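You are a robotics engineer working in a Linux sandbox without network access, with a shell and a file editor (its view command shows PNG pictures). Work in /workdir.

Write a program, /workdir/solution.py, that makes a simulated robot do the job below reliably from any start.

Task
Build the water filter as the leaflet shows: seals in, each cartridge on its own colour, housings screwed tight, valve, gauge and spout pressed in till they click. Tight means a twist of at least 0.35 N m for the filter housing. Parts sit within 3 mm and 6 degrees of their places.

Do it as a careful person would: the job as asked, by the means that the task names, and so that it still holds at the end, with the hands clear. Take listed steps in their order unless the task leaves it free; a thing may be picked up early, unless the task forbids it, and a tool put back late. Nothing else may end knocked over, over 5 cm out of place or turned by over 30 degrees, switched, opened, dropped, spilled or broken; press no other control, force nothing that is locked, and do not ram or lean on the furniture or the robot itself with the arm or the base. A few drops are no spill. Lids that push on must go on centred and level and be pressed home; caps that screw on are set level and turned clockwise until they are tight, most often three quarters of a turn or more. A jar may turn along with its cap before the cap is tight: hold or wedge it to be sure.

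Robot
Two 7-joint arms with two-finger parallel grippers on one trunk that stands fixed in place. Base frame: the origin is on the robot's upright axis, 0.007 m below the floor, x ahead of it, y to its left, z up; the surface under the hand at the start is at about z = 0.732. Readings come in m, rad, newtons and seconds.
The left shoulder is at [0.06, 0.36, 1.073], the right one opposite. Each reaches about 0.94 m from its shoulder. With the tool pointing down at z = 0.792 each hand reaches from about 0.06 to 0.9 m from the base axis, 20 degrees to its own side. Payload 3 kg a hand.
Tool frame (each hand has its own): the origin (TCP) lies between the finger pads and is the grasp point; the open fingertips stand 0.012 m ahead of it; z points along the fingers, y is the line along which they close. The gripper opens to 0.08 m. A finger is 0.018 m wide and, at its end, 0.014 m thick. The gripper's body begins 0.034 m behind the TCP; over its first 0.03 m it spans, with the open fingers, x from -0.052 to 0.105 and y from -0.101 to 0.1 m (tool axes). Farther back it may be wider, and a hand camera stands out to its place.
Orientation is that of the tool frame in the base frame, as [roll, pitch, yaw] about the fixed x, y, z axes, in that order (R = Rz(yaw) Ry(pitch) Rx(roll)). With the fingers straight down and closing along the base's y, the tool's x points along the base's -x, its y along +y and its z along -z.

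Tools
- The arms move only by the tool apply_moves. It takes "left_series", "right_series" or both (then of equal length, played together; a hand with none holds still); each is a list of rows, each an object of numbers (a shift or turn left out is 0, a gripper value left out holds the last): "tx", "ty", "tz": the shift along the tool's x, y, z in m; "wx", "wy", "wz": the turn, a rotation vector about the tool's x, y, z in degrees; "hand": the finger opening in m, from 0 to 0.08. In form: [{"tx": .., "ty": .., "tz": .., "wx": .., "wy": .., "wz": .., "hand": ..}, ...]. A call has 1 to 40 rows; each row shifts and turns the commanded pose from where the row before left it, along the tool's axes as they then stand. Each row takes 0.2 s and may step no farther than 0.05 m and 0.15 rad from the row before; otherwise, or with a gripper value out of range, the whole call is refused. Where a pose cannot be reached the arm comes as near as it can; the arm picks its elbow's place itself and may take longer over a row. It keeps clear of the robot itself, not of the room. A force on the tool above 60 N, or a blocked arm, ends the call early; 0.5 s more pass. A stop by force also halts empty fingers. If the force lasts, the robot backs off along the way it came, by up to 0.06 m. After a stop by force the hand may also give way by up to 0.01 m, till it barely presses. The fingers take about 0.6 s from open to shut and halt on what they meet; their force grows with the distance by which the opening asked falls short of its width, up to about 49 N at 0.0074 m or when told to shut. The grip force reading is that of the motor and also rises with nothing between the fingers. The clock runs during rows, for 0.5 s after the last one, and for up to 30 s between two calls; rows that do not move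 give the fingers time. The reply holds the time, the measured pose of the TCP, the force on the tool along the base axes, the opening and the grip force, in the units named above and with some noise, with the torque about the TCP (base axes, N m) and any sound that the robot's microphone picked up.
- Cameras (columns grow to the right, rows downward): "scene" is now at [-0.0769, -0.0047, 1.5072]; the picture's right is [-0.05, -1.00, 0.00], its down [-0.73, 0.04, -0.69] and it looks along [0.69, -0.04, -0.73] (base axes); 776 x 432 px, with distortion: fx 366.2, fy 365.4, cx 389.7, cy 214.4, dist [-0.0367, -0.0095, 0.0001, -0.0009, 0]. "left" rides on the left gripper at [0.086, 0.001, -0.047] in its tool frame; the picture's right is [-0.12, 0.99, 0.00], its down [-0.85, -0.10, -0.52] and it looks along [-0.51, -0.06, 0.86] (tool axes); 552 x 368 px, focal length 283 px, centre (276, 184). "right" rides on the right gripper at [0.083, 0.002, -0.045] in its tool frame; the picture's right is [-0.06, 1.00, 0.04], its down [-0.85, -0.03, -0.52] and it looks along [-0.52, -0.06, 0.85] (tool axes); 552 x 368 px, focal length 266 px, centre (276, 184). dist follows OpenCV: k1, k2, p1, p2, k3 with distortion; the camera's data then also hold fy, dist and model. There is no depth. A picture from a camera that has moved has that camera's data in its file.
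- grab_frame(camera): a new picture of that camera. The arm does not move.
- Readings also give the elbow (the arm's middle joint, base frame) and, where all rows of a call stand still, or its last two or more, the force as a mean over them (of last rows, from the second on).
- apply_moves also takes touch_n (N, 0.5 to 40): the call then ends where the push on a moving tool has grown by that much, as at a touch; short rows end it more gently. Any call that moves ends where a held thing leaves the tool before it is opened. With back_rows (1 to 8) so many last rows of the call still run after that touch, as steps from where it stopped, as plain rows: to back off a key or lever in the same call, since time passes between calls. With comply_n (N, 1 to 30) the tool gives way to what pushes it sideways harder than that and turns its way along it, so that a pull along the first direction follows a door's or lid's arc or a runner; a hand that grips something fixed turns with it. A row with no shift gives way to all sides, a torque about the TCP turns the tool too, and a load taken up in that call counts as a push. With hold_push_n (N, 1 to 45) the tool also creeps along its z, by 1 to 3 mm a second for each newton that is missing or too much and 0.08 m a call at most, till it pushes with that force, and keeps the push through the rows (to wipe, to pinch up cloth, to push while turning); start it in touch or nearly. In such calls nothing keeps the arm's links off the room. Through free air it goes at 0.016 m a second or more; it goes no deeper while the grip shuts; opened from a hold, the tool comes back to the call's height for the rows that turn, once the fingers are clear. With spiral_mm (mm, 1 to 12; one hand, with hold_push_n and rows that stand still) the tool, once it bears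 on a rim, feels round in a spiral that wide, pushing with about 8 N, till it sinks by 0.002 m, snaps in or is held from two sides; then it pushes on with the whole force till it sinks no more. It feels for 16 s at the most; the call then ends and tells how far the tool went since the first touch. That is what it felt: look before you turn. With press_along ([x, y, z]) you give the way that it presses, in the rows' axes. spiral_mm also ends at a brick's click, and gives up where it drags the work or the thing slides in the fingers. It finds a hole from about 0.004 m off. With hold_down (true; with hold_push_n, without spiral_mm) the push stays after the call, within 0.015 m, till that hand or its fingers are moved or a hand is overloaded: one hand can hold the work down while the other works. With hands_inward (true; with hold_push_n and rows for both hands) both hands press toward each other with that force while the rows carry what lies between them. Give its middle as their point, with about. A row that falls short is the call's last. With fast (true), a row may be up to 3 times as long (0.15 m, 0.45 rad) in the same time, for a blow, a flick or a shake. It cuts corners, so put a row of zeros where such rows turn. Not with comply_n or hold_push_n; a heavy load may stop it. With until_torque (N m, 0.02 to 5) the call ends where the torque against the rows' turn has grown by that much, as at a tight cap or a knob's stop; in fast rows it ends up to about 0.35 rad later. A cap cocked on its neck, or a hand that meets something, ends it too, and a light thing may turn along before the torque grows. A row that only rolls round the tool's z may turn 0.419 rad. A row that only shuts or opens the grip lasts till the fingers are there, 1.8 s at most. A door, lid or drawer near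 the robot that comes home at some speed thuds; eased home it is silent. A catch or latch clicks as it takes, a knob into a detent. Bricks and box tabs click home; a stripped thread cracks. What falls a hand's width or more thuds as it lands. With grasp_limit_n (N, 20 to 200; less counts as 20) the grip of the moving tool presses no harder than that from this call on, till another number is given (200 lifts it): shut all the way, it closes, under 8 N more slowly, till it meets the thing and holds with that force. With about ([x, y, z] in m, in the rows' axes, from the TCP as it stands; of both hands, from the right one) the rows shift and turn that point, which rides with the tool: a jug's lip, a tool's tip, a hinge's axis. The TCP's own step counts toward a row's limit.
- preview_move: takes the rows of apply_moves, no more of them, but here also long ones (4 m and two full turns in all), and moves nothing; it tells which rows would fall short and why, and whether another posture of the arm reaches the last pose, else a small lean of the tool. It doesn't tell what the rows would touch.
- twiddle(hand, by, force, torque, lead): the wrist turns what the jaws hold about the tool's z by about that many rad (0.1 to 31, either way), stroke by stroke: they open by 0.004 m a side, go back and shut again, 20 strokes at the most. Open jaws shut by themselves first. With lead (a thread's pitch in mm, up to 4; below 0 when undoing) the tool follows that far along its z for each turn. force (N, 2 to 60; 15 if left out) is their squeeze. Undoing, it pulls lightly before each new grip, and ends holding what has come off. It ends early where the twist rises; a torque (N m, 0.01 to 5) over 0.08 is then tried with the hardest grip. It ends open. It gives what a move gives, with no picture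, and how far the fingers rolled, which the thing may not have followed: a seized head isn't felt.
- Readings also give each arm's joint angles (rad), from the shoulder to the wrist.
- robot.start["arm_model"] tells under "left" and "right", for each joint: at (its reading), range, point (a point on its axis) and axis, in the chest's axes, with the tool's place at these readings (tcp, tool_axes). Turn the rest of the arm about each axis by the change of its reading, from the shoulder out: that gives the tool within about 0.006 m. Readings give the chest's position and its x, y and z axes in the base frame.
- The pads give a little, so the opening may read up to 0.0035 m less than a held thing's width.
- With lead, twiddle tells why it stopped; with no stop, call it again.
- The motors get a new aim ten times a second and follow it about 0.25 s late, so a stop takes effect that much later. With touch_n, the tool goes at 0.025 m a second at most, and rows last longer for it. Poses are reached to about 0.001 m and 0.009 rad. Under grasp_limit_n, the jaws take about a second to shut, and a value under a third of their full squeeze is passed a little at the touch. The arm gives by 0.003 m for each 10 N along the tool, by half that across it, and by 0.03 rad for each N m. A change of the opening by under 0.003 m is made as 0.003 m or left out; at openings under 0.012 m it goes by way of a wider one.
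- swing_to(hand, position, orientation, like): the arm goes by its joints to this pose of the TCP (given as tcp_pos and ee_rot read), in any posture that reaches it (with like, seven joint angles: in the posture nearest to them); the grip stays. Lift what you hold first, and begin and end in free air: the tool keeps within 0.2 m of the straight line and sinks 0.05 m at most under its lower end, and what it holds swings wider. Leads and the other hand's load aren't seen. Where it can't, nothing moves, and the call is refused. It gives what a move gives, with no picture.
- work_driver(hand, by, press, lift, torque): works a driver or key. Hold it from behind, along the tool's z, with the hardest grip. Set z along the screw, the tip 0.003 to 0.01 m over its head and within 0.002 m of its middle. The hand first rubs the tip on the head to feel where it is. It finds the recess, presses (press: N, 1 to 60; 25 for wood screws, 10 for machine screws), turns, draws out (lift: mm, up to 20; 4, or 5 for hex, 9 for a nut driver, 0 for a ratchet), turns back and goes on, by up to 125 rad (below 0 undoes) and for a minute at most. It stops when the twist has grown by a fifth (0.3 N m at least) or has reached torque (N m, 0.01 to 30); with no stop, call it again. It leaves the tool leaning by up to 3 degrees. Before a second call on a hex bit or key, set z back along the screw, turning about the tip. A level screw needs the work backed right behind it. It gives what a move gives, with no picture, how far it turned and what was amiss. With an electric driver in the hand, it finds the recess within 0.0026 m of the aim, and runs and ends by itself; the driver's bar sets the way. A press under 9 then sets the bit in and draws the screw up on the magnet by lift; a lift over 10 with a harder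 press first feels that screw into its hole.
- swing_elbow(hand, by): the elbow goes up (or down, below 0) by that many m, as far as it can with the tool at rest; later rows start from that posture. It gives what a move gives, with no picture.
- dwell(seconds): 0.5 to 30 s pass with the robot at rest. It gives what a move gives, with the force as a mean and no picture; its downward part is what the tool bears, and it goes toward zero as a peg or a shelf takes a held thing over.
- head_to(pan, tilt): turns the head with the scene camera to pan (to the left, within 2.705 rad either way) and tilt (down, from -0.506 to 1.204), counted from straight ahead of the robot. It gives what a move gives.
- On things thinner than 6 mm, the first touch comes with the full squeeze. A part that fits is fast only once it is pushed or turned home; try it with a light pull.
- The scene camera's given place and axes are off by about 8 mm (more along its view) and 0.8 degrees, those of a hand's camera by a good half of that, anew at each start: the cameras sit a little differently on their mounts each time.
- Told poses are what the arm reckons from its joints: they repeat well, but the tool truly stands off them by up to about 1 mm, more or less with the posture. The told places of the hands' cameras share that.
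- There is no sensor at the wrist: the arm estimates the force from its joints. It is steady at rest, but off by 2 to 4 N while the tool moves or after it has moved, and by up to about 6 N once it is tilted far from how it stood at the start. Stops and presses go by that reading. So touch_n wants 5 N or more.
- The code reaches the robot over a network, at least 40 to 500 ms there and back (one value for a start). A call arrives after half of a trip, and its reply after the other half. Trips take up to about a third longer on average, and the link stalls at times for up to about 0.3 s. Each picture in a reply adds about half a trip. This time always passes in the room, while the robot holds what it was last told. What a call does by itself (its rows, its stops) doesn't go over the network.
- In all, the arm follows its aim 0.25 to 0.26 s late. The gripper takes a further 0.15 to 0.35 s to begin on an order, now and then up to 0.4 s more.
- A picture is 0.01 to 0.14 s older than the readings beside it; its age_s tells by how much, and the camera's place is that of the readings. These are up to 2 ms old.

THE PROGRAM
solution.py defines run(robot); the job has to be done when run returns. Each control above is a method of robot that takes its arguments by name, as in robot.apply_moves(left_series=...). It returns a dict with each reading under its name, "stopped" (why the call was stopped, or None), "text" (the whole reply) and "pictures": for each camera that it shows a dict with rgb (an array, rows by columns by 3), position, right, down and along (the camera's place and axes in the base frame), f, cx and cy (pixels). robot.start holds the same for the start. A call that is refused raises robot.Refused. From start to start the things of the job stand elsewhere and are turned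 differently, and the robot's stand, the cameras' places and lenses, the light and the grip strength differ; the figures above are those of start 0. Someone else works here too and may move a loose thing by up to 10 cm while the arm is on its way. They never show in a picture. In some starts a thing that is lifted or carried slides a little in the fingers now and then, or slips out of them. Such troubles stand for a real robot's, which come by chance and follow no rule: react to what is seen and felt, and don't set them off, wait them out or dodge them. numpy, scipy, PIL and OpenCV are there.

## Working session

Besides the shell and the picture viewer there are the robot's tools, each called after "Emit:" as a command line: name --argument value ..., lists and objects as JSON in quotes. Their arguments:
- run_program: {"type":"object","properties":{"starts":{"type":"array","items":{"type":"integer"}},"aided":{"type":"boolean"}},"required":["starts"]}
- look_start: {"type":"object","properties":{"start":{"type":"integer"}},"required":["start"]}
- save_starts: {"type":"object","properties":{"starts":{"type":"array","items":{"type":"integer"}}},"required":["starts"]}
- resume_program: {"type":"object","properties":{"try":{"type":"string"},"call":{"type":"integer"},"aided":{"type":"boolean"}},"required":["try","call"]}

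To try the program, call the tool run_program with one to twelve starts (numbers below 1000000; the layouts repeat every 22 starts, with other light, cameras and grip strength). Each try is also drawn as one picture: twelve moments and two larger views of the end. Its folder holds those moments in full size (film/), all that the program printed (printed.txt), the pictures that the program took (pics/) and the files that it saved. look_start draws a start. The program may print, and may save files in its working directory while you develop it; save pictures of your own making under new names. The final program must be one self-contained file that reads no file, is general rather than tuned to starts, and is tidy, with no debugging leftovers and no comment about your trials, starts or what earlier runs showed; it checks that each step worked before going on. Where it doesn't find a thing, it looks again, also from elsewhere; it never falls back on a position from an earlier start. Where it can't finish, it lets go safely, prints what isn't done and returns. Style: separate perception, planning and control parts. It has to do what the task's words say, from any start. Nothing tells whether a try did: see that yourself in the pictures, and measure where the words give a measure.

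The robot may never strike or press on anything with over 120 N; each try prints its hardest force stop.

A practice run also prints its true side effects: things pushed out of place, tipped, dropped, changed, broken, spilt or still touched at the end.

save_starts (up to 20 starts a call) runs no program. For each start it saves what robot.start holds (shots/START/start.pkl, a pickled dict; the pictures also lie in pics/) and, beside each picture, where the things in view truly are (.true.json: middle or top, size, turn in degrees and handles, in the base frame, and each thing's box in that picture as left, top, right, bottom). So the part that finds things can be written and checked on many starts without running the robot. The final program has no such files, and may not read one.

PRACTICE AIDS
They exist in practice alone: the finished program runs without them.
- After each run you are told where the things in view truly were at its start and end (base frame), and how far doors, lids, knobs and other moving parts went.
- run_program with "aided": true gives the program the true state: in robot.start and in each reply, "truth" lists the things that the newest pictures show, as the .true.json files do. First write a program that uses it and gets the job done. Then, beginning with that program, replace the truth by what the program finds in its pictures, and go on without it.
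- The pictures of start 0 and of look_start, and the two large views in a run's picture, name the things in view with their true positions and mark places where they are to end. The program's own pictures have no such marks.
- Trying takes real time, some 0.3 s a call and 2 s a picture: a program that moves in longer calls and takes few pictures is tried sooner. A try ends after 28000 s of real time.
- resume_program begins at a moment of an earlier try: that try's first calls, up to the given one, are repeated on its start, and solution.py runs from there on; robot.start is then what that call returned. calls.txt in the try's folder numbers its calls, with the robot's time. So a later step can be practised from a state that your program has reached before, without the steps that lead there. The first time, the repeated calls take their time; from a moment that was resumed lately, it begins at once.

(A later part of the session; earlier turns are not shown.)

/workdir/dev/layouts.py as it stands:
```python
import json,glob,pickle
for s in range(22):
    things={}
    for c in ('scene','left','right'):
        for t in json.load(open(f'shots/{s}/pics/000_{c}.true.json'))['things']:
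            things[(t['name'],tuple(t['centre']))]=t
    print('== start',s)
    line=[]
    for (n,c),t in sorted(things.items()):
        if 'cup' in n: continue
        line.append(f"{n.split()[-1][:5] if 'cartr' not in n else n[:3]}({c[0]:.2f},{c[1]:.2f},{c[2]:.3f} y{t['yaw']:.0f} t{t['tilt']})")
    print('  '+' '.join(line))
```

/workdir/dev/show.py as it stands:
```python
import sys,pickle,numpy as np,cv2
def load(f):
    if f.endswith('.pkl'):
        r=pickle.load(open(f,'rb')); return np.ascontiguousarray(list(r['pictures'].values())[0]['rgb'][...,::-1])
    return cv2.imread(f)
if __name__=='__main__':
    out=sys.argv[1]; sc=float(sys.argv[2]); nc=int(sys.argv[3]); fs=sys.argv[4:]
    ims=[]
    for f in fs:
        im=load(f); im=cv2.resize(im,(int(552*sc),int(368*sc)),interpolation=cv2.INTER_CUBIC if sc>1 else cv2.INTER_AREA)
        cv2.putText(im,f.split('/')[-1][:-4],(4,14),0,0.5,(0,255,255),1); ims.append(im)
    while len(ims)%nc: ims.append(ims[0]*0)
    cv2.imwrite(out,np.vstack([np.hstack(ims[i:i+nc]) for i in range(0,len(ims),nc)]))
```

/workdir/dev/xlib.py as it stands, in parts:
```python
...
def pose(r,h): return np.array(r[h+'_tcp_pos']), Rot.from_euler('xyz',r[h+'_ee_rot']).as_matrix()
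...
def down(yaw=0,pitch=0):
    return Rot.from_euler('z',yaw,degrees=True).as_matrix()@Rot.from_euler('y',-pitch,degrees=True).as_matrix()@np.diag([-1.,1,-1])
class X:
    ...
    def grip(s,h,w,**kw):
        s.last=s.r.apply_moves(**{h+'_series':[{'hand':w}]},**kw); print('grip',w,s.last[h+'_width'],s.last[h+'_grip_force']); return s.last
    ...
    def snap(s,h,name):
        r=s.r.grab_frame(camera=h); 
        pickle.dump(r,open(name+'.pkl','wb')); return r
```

View /workdir/dev/a.png

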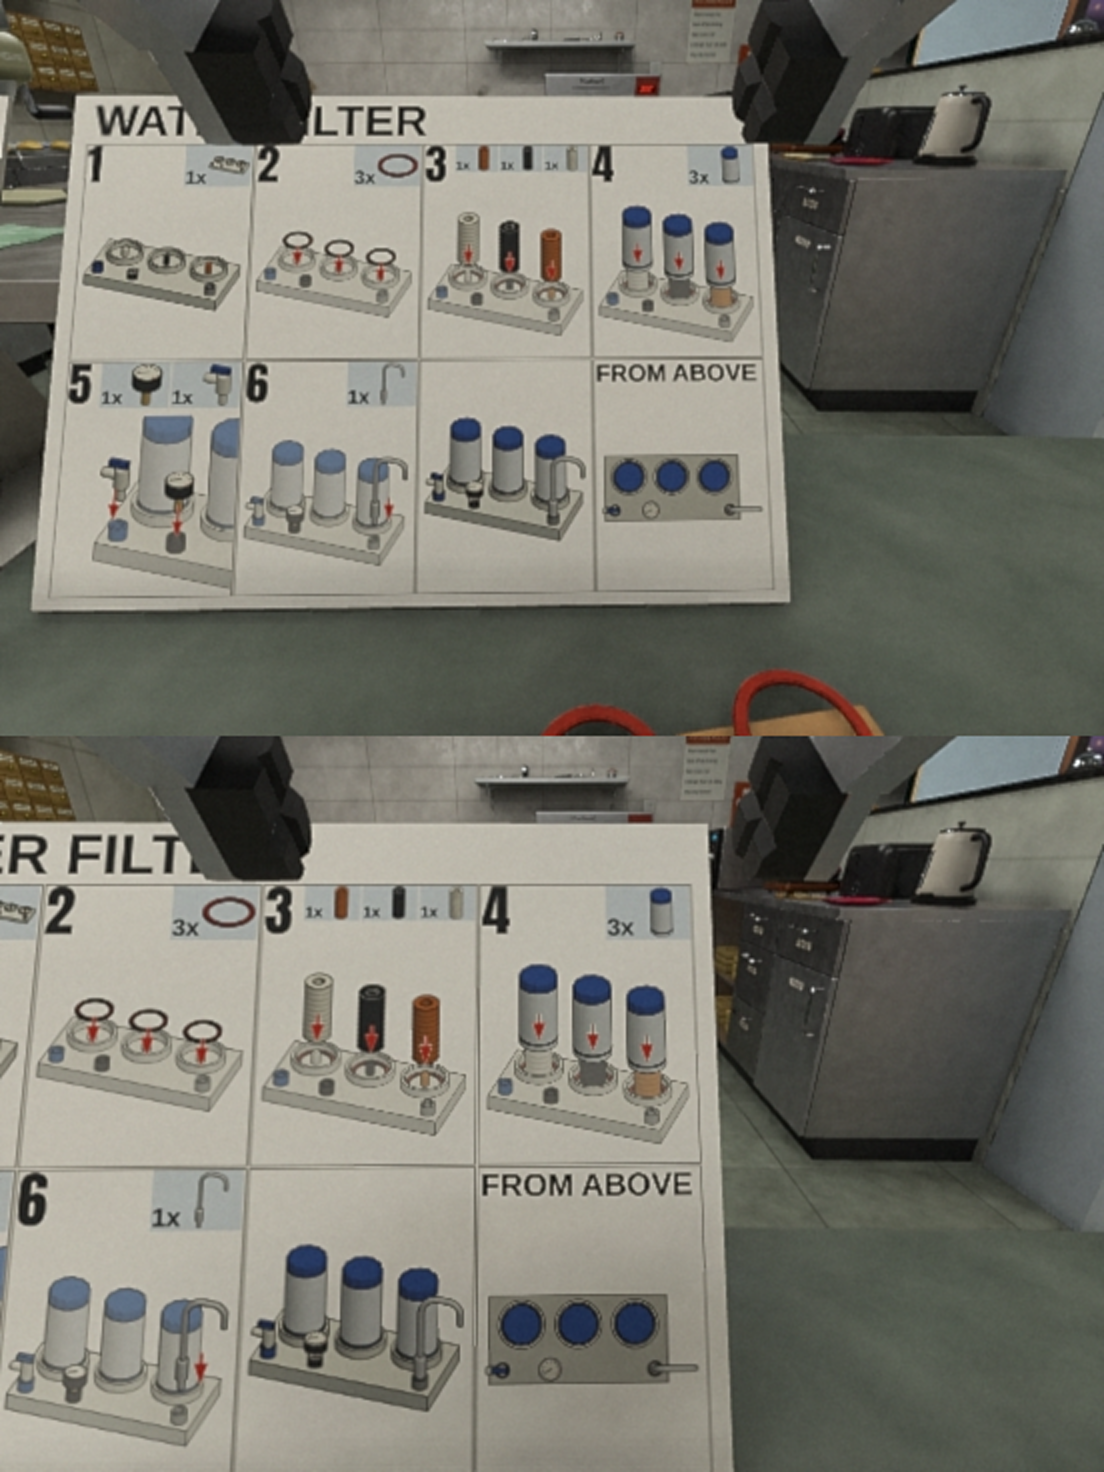

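View /workdir/dev/b.png

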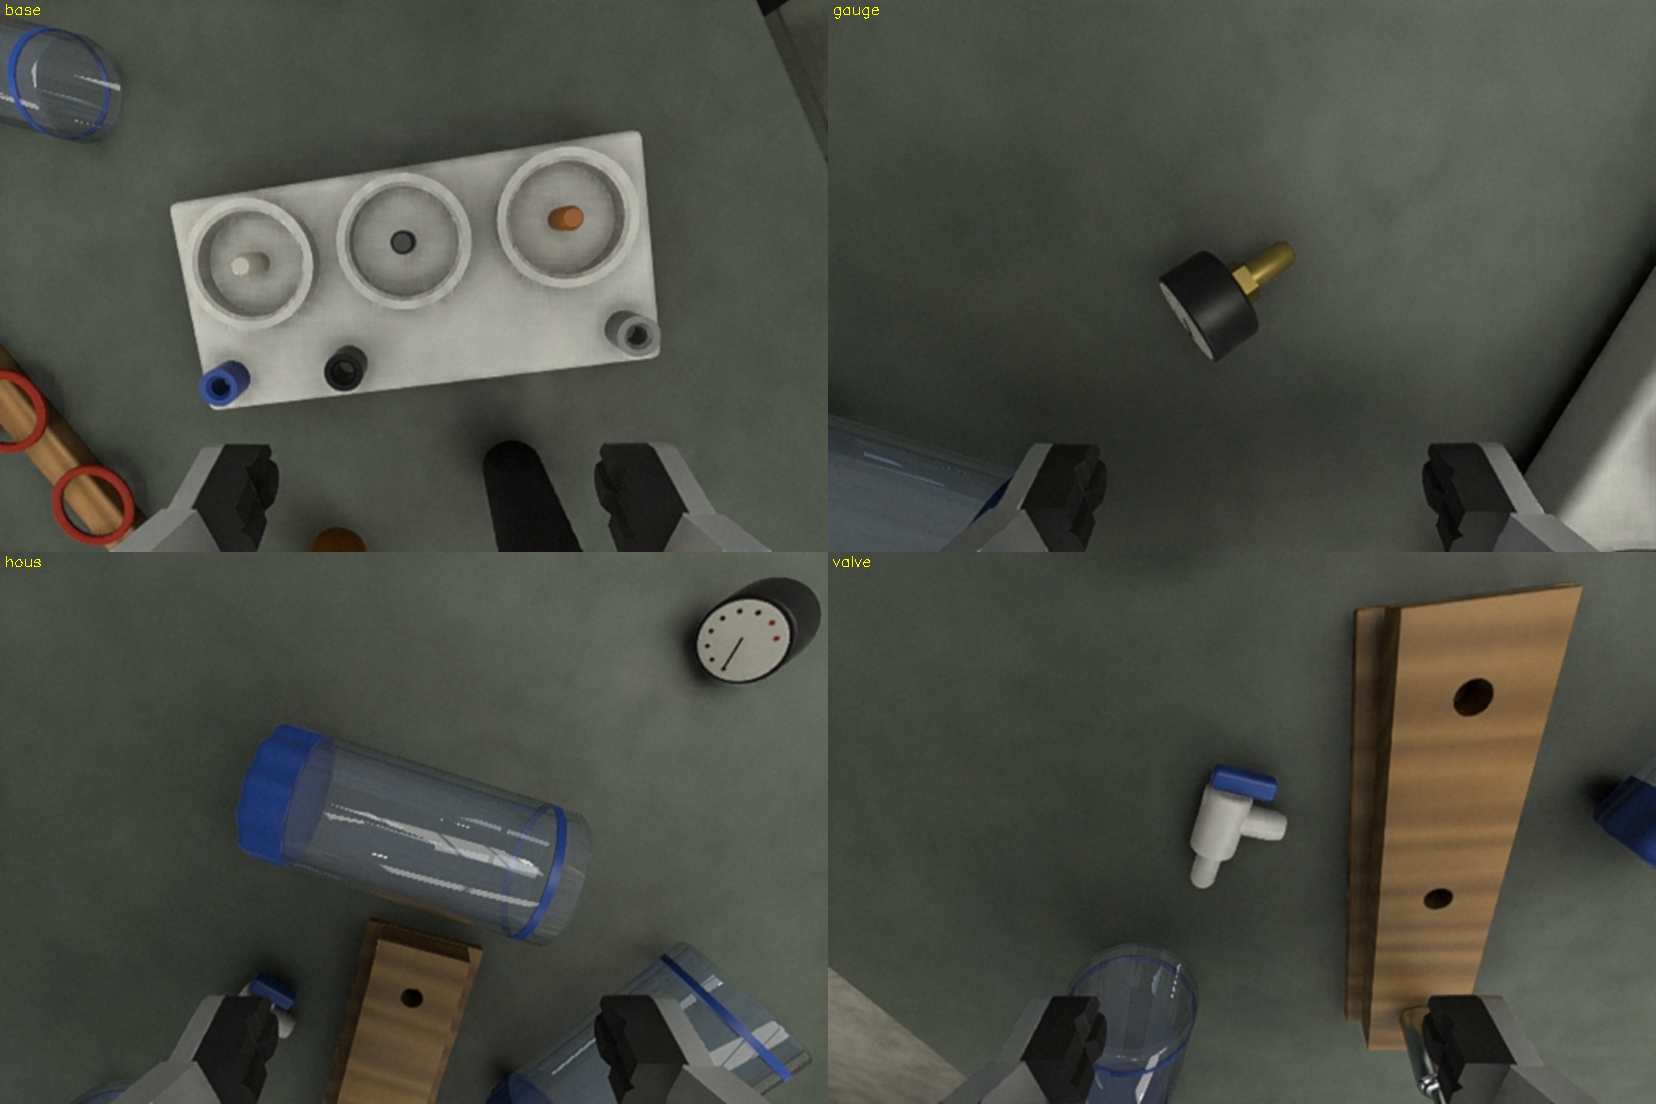

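View /workdir/runs/004_start0/film.png

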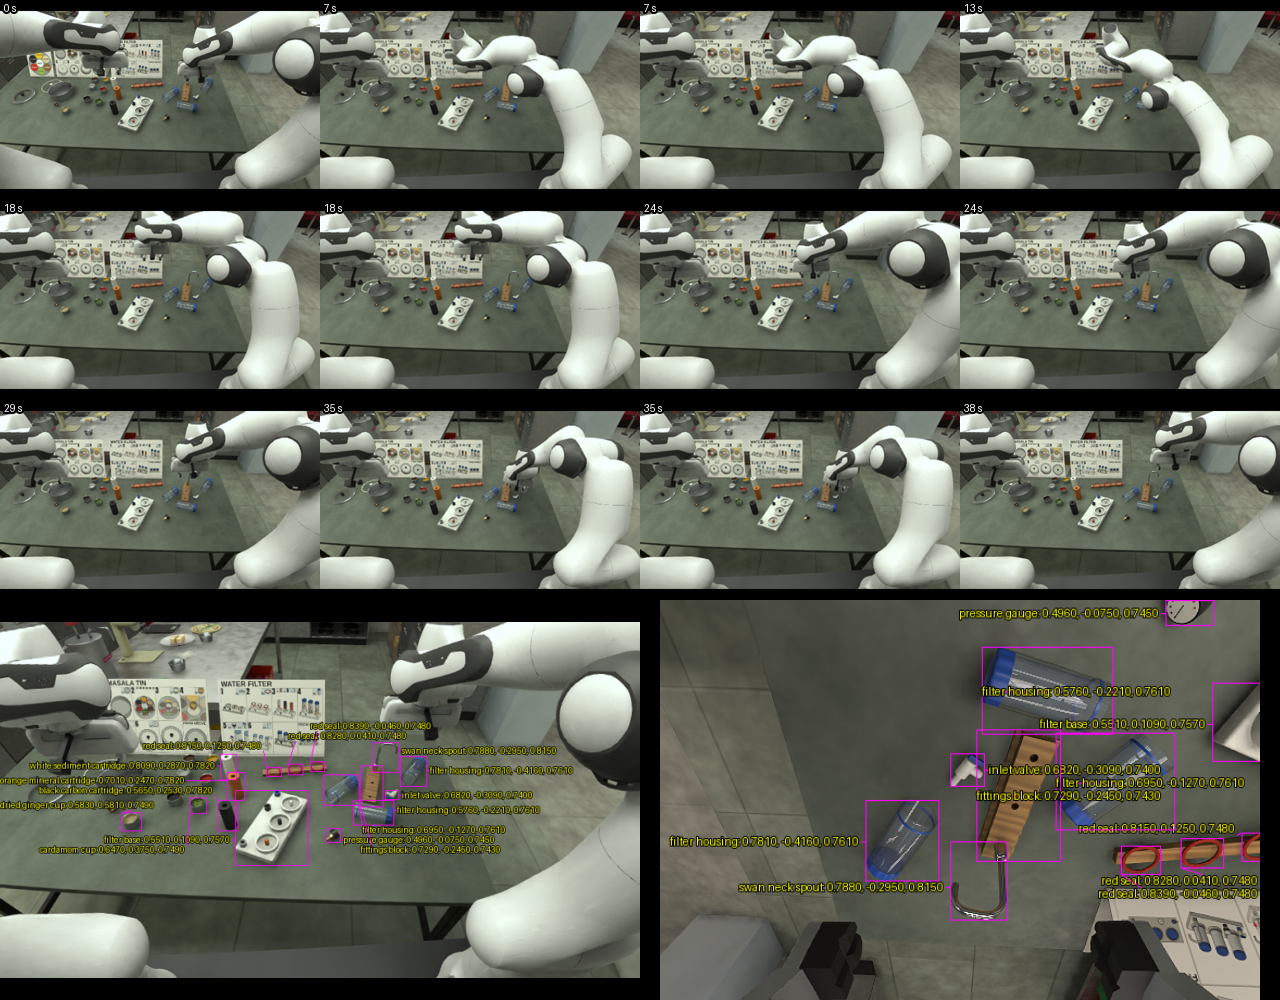

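```bash
cd /workdir
cat > dev/kin0.py <<'E'
import numpy as np
from scipy.spatial.transform import Rotation as Rot
def rodr(a,q):
    K=np.array([[0,-a[2],a[1]],[a[2],0,-a[0]],[-a[1],a[0],0]])
    return np.eye(3)+np.sin(q)[...,None,None]*K+(1-np.cos(q))[...,None,None]*(K@K)
class Arm:
    def __init__(s,start,h):
        m=start['arm_model'][h]; C=np.array(start['chest axes']).T; c=np.array(start['chest position'])
        s.at=np.array(m['at']); s.lim=np.array(m['range']); s.pt=np.array(m['point'])@C.T+c
        s.ax=np.array(m['axis'])@C.T; s.ax/=np.linalg.norm(s.ax,axis=1)[:,None]
        s.p=C@m['tcp']+c; s.R=Rot.from_matrix(C@np.array(m['tool_axes']).T).as_matrix()
    def fk(s,q):
        q=np.atleast_2d(q); n=len(q); R=np.tile(np.eye(3),(n,1,1)); t=np.zeros((n,3)); P=[];A=[]
        for j in range(7):
            P.append(R@s.pt[j]+t); A.append(R@s.ax[j]); R=R@rodr(s.ax[j],q[:,j]-s.at[j]); t=P[-1]-R@s.pt[j]
        return R@s.p+t,R@s.R,np.stack(P,1),np.stack(A,1)
    def ik(s,p,R,q0,it=60):
        q=np.atleast_2d(q0).astype(float).copy()
        for i in range(it):
            x,Q,P,A=s.fk(q); e=np.hstack([p-x,0.3*Rot.from_matrix(R@Q.transpose(0,2,1)).as_rotvec()])
            J=np.concatenate([np.cross(A,x[:,None]-P),0.3*A],2).transpose(0,2,1)
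            d=(J.transpose(0,2,1)@np.linalg.solve(J@J.transpose(0,2,1)+(1e-5+0.05*(e**2).sum(1))[:,None,None]*np.eye(6),e[...,None]))[...,0]
            q=np.clip(q+d/np.maximum(1,np.abs(d).max(1,keepdims=True)/0.4),s.lim[:,0]+.02,s.lim[:,1]-.02)
        return q,np.linalg.norm(e,axis=1)
E
python3 - <<'E'
import sys,pickle; sys.path.insert(0,'dev')
from kin0 import *
np.set_printoptions(precision=4,suppress=True)
for st in (0,1):
  s=pickle.load(open(f'shots/{st}/start.pkl','rb'))
  for h in('left','right'):
    a=Arm(s,h); p,R,P,A=a.fk(np.zeros(7)); print(h,p,R[0].ravel()); 
    if st==0: print(np.hstack([P[0],A[0]]))
s=pickle.load(open(f'shots/0/start.pkl','rb')); a=Arm(s,'right')
print(a.fk([0.691, 1.147, 0.34, 0.674, -0.372, 1.785, -0.138])[0],'vs .5572 .145 .9024')
print(a.fk([0.41, 1.264, 0.164, 0.457, -0.506, 0.897, 0.625])[0],'vs 0.8835 0.0056 0.9888')
print(a.fk([0.023, 0.607, 0.07, 1.883, -0.07, 0.653, 0.483])[0],'vs 0.6914 -0.3026  0.8236')
E
```

```text
left [[-0.0281  0.36    1.98  ]] [ 1.     -0.0001 -0.      0.0001  1.      0.      0.     -0.      1.    ]
[[ 0.0598  0.36    1.073   0.      0.     -1.    ]
 [ 0.0598  0.36    1.073  -0.0002  1.      0.    ]
 [ 0.0599  0.36    1.389  -0.     -0.     -1.    ]
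 [ 0.1423  0.36    1.389  -0.0002  1.     -0.    ]
 [ 0.0599  0.36    1.773  -0.0001 -0.0001 -1.    ]
 [ 0.0599  0.36    1.773  -0.0002  1.     -0.    ]
 [-0.0281  0.36    1.88   -0.     -0.     -1.    ]]
right [[-0.028 -0.36   1.98 ]] [ 1.     -0.0003 -0.      0.0003  1.     -0.      0.      0.      1.    ]
[[ 0.06   -0.36    1.073   0.      0.      1.    ]
 [ 0.06   -0.36    1.073  -0.0002  1.      0.    ]
 [ 0.0599 -0.36    1.389  -0.      0.      1.    ]
 [ 0.1425 -0.3599  1.389  -0.0003  1.      0.    ]
 [ 0.06   -0.36    1.7731 -0.     -0.      1.    ]
 [ 0.06   -0.36    1.7731 -0.0003  1.      0.    ]
 [-0.028  -0.36    1.88   -0.     -0.      1.    ]]
left [[-0.0281  0.3598  1.98  ]] [ 1.      0.     -0.0001 -0.      1.     -0.0001  0.0001  0.0001  1.    ]
right [[-0.0281 -0.3602  1.98  ]] [ 1.      0.      0.0001 -0.      1.     -0.0001 -0.0001  0.0001  1.    ]
[[0.5566 0.1452 0.9016]] vs .5572 .145 .9024
[[0.8839 0.0048 0.9882]] vs 0.8835 0.0056 0.9888
[[ 0.692  -0.3027  0.824 ]] vs 0.6914 -0.3026  0.8236
```

```bash
cd /workdir; cat > solution.py <<'E'
import sys; sys.path.insert(0,'/workdir/dev')
from xlib import *
from kin0 import *
def run(robot):
    x=X(robot); arms={h:Arm(robot.start,h) for h in('left','right')}
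    def swing(h,p,R,q0=None):
        q0=np.array(x.last[h+'_joint angles']) if q0 is None else np.array(q0)
        q,e=arms[h].ik(np.array(p),R,q0); q=q[0]; t=time.time(); t0=x.last['t']
        try:
            x.last=robot.swing_to(hand=h,position=[float(v) for v in p],orientation=[float(v) for v in Rot.from_matrix(R).as_euler('xyz')],like=[float(v) for v in q])
            print('swing',h,np.round(e,4),'dq',np.round(np.array(x.last[h+'_joint angles'])-q,3),'dp',np.round((pose(x.last,h)[0]-p)*1e3,1),x.last['stopped'],round(time.time()-t,1),round(x.last['t']-t0,1))
        except robot.Refused as ex: print('refused',ex)
    def view(h,target,dist,R,name):
        cp,cR=x.cam[h]; p=np.array(target)-dist*(R@cR[:,2])-R@cp
        swing(h,p,R); x.snap(h,name)
    swing('left',[0.35,0.5,1.1],down())
    print(x.last['text'])
    B=[0.551,0.109,0.76]
    for i,(yaw,pit,d) in enumerate([(60,-25,.26),(0,0,.26),(-60,0,.26),(-110,-10,.26),(0,-30,.24),(120,-10,.26),(60,10,.26)]):
        view('right',B,d,down(yaw,pit),'Rb%d'%i)
    swing('right',[0.6,-0.2,1.08],down())
    view('right',[0.79,-0.28,0.82],0.22,down(-17,15),'spout0')
    view('right',[0.79,-0.28,0.82],0.22,down(-60,5),'spout1')
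    view('right',[0.835,0.0,0.748],0.2,down(10,10),'seal0')
    swing('right',[0.4,-0.45,1.1],down())
    for i,(yaw,pit,d) in enumerate([(60,-25,.26),(0,0,.26),(-60,0,.26),(-110,-10,.26),(0,-30,.24),(120,-10,.26),(60,10,.26)]):
        view('left',B,d,down(yaw,pit),'Lb%d'%i)
    view('left',[0.63,0.25,0.79],0.22,down(30,10),'cart0')
    swing('left',[0.5,0.25,1.15],down(-60,0))
    swing('left',[0.5,0.13,1.15],down(-90,59))
    swing('right',[0.5,-0.15,1.05],down(0,0)); x.snap('left','hand0')
    swing('right',[0.5,-0.15,1.05],down(90,0)); x.snap('left','hand1')
    x.grip('right',0.0); x.snap('left','hand2'); x.snap('right','own0')
    swing('right',[0.5,-0.15,1.05],down(0,0))
    swing('right',[0.5,-0.15,1.05],down(-90,0)); x.snap('left','hand3')
    x.grip('right',0.04); x.snap('left','hand4'); x.snap('right','own1')
    print(robot.preview_move(right_series=[{'tz':0.1},{'tx':-0.8}]))
E
```

```text
(no output)
```

Emit:
run_program --starts '[0]' --aided true

```text
start 0: the program ran to its end; ended at 88 s after 55 calls; force stops 0; side effects: none; picture: runs/005_start0/film.png
truly, at the start (base frame, m): filter base middle [0.551, 0.109, 0.757], turned 156.0 degrees; red seal middle [0.815, 0.125, 0.748], turned 16.0 degrees; white sediment cartridge middle [0.809, 0.287, 0.782], turned -25.0 degrees; red seal middle [0.828, 0.041, 0.748], turned -172.0 degrees; black carbon cartridge middle [0.565, 0.253, 0.782], turned -127.0 degrees; red seal middle [0.839, -0.046, 0.748], turned 169.0 degrees; orange mineral cartridge middle [0.701, 0.247, 0.782], turned 111.0 degrees; filter housing middle [0.576, -0.221, 0.761], turned -19.0 degrees; filter housing middle [0.695, -0.127, 0.761], turned 43.0 degrees; filter housing middle [0.781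, -0.416, 0.761], turned 54.0 degrees; inlet valve middle [0.682, -0.309, 0.74], turned -130.0 degrees; pressure gauge middle [0.496, -0.075, 0.745], turned 140.0 degrees; swan neck spout middle [0.788, -0.295, 0.815], turned -107.0 degrees; fittings block middle [0.729, -0.245, 0.743], turned -107.0 degrees; cardamom cup middle [0.647, 0.375, 0.749], turned 15.0 degrees
truly, at the end (base frame, m): filter base middle [0.551, 0.109, 0.757], turned 156.0 degrees; red seal middle [0.815, 0.125, 0.748], turned 16.0 degrees; white sediment cartridge middle [0.809, 0.287, 0.782], turned -25.0 degrees; red seal middle [0.828, 0.041, 0.748], turned -172.0 degrees; black carbon cartridge middle [0.565, 0.253, 0.782], turned -127.0 degrees; red seal middle [0.839, -0.046, 0.748], turned 169.0 degrees; orange mineral cartridge middle [0.701, 0.247, 0.782], turned 111.0 degrees; filter housing middle [0.576, -0.221, 0.761], turned -19.0 degrees; filter housing middle [0.695, -0.127, 0.761], turned 43.0 degrees; filter housing middle [0.781, -0.416, 0.761], turned 54.0 degrees; inlet valve middle [0.682, -0.309, 0.74], turned -130.0 degrees; pressure gauge middle [0.496, -0.075, 0.745], turned 140.0 degrees; swan neck spout middle [0.788, -0.295, 0.815], turned -107.0 degrees; fittings block middle [0.729, -0.245, 0.743], turned -107.0 degrees
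q [ 0.068  0.019 -0.061 -0.001 -0.028 -0.004  0.02 ] dp [ 0.3  0.5 -0.4] None 1.7 3.6
grip 0.0 0.0 36.0
swing right [0.] dq [ 0.036  0.018 -0.032 -0.001 -0.024 -0.004  0.019] dp [ 0.3  0.2 -0.3] None 1.6 4.1
swing right [0.] dq [ 0.002  0.007 -0.    -0.002 -0.007 -0.001  0.009] dp [ 0.1  0.1 -0.4] None 1.4 3.0
grip 0.04 0.0399 0.0
{'stopped': None, 'text': 'every row is in reach', 'every row is in reach': '', 'truth': [{'name': 'filter base', 'centre': [0.551, 0.109, 0.757], 'size': [0.27, 0.128, 0.05], 'yaw': 156.0, 'tilt': 0, 'foot_top_z': [0.732, 0.782]}, {'name': 'red seal', 'centre': [0.815, 0.125, 0.748], 'size': [0.057, 0.057, 0.004], 'yaw': 16.0, 'tilt': 0, 'foot_top_z': [0.746, 0.75]}, {'name': 'white sediment cartridge', 'centre': [0.809, 0.287, 0.782], 'size': [0.04, 0.038, 0.1], 'yaw': -25.0, 'tilt': 0, 'foot_top_z': [0.732, 0.832]}, {'name': 'red seal', 'centre': [0.828, 0.041, 0.748], 'size': [0.057, 0.057, 0.004], 'yaw': -172.0, 'tilt': 0, 'foot_top_z': [0.746, 0.75]}, {'name': 'black carbon cartridge', 'centre': [0.565, 0.253, 0.782], 'size': [0.04, 0.038, 0.1], 'yaw': -127.0, 'tilt': 0, 'foot_top_z': [0.732, 0.832]}, {'name': 'red seal', 'centre': [0.839, -0.046, 0.748], 'size': [0.057, 0.057, 0.004], 'yaw': 169.0, 'tilt': 0, 'foot_top_z': [0.746, 0.75]}, {'name': 'orange mineral cartridge', 'centre': [0.701, 0.247, 0.782], 'size': [0.04, 0.038, 0.1], 'yaw': 111.0, 'tilt': 0, 'foot_top_z': [0.732, 0.832]}, {'name': 'filter housing', 'centre': [0.576, -0.221, 0.761], 'size': [0.058, 0.057, 0.128], 'yaw': -19.0, 'tilt': 90, 'foot_top_z': [0.732, 0.789]}, {'name': 'filter housing', 'centre': [0.695, -0.127, 0.761], 'size': [0.058, 0.057, 0.128], 'yaw': 43.0, 'tilt': 90, 'foot_top_z': [0.732, 0.789]}, {'name': 'filter housing', 'centre': [0.781, -0.416, 0.761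], 'size': [0.058, 0.057, 0.128], 'yaw': 54.0, 'tilt': 90, 'foot_top_z': [0.732, 0.789]}, {'name': 'inlet valve', 'centre': [0.682, -0.309, 0.74], 'size': [0.033, 0.018, 0.053], 'yaw': -130.0, 'tilt': 90, 'foot_top_z': [0.729, 0.751]}, {'name': 'pressure gauge', 'centre': [0.496, -0.075, 0.745], 'size': [0.034, 0.034, 0.044], 'yaw': 140.0, 'tilt': 66, 'foot_top_z': [0.718, 0.772]}, {'name': 'swan neck spout', 'centre': [0.788, -0.295, 0.815], 'size': [0.073, 0.018, 0.156], 'yaw': -107.0, 'tilt': 3, 'foot_top_z': [0.736, 0.894]}, {'name': 'fittings block', 'centre': [0.729, -0.245, 0.743], 'size': [0.06, 0.2, 0.022], 'yaw': -107.0, 'tilt': 0, 'foot_top_z': [0.732, 0.754]}], 'pictures': {}}
```

```bash
cd /workdir; grep -E "swing|refus" runs/005_start0/printed.txt | cut -c1-150; python3 dev/show.py dev/b.png 1 3 runs/005_start0/{hand0,hand1,hand2,hand3,hand4,own0,spout0,spout1,seal0,cart0,Lb1,Lb6}.pkl
```

```text
swing left [0.] dq [-0.006  0.     0.006  0.002  0.001 -0.004 -0.005] dp [-0.2  0.6 -0.7] None 1.0 2.0
swing right [0.] dq [ 0.019 -0.008 -0.05   0.006  0.039 -0.01  -0.01 ] dp [ 0.3  0.2 -0.3] None 1.9 3.5
swing right [0.] dq [ 0.024 -0.006 -0.027  0.004  0.02  -0.002 -0.014] dp [ 0.2 -0.4  0.3] None 1.5 3.2
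swing right [0.] dq [ 0.004  0.004 -0.003 -0.007  0.004  0.005  0.001] dp [-0.1  0.5 -0.5] None 1.3 2.9
swing right [0.0091] dq [ 0.02   0.048 -0.051 -0.006  0.055  0.039  0.015] dp [ 0.  -0.1  0.2] None 1.8 3.8
refused it found no way there; nothing moved
swing right [0.6274] dq [-1.866 -0.944  2.779 -0.252 -2.408 -0.404 -2.905] dp [ 0.8 -0.3  0.4] None 2.7 6.5
swing right [0.] dq [ 0.023 -0.026 -0.027  0.01   0.037 -0.023 -0.025] dp [-0.1 -0.3  0.5] None 1.3 3.0
swing right [0.] dq [ 0.028 -0.011 -0.034  0.002  0.014 -0.003 -0.011] dp [-0.2 -0.3  0.4] None 1.3 2.5
swing right [0.] dq [ 0.021 -0.011 -0.027  0.002  0.02  -0.007 -0.014] dp [-0.1 -0.4 -0.3] None 1.3 1.9
swing right [0.] dq [ 0.016 -0.004 -0.022 -0.001  0.017 -0.003 -0.007] dp [ 0.4 -0.3 -0.4] None 1.2 2.5
swing right [0.] dq [ 0.029 -0.02  -0.066  0.002  0.076 -0.016 -0.025] dp [ 0.1 -0.2  0.3] None 1.7 3.5
swing right [0.] dq [ 0.038  0.009 -0.031  0.002 -0.027 -0.007  0.026] dp [0.2 0.  0.3] None 2.6 5.5
swing left [0.] dq [ 0.017 -0.001 -0.016  0.     0.     0.004  0.004] dp [-0.7 -0.5 -0. ] None 1.9 2.8
swing left [0.] dq [-0.001  0.     0.003 -0.    -0.009  0.002  0.007] dp [-0.4 -0.3  0. ] None 1.0 2.4
swing left [0.] dq [-0.004  0.001  0.004 -0.002 -0.001  0.006  0.   ] dp [0.6 0.  0.4] None 1.5 3.1
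swing left [0.] dq [ 0.001  0.     0.001 -0.001 -0.005  0.001 -0.   ] dp [0.  0.  0.2] None 1.1 2.4
swing left [0.] dq [-0.003  0.003  0.001 -0.006 -0.     0.006  0.001] dp [0.3 0.1 0.3] None 1.9 3.7
swing left [0.0019] dq [-0.     0.002 -0.003 -0.001  0.006  0.005  0.002] dp [-0.   0.  -0.1] None 2.1 3.9
swing left [0.] dq [-0.015 -0.012  0.016  0.    -0.021 -0.004  0.01 ] dp [-0.4 -0.6 -0.3] None 1.1 2.3
swing left [0.] dq [-0.018 -0.009  0.018  0.002 -0.023 -0.002  0.012] dp [-0.2  0.3 -0.2] None 1.4 2.8
swing left [0.] dq [-0.06   0.04   0.035  0.008  0.043 -0.026 -0.032] dp [-0.1  0.2  0. ] None 1.4 2.9
swing left [0.] dq [-0.008  0.018  0.006  0.002  0.027 -0.005 -0.02 ] dp [-0.1 -0.5  0.6] None 1.1 2.0
swing right [0.] dq [ 0.048  0.024 -0.04   0.004 -0.031 -0.014  0.027] dp [ 0.3  0.5 -0.1] None 1.3 2.3
swing right [0.] dq [ 0.068  0.019 -0.061 -0.001 -0.028 -0.004  0.02 ] dp [ 0.3  0.5 -0.4] None 1.7 3.6
swing right [0.] dq [ 0.036  0.018 -0.032 -0.001 -0.024 -0.004  0.019] dp [ 0.3  0.2 -0.3] None 1.6 4.1
swing right [0.] dq [ 0.002  0.007 -0.    -0.002 -0.007 -0.001  0.009] dp [ 0.1  0.1 -0.4] None 1.4 3.0
```

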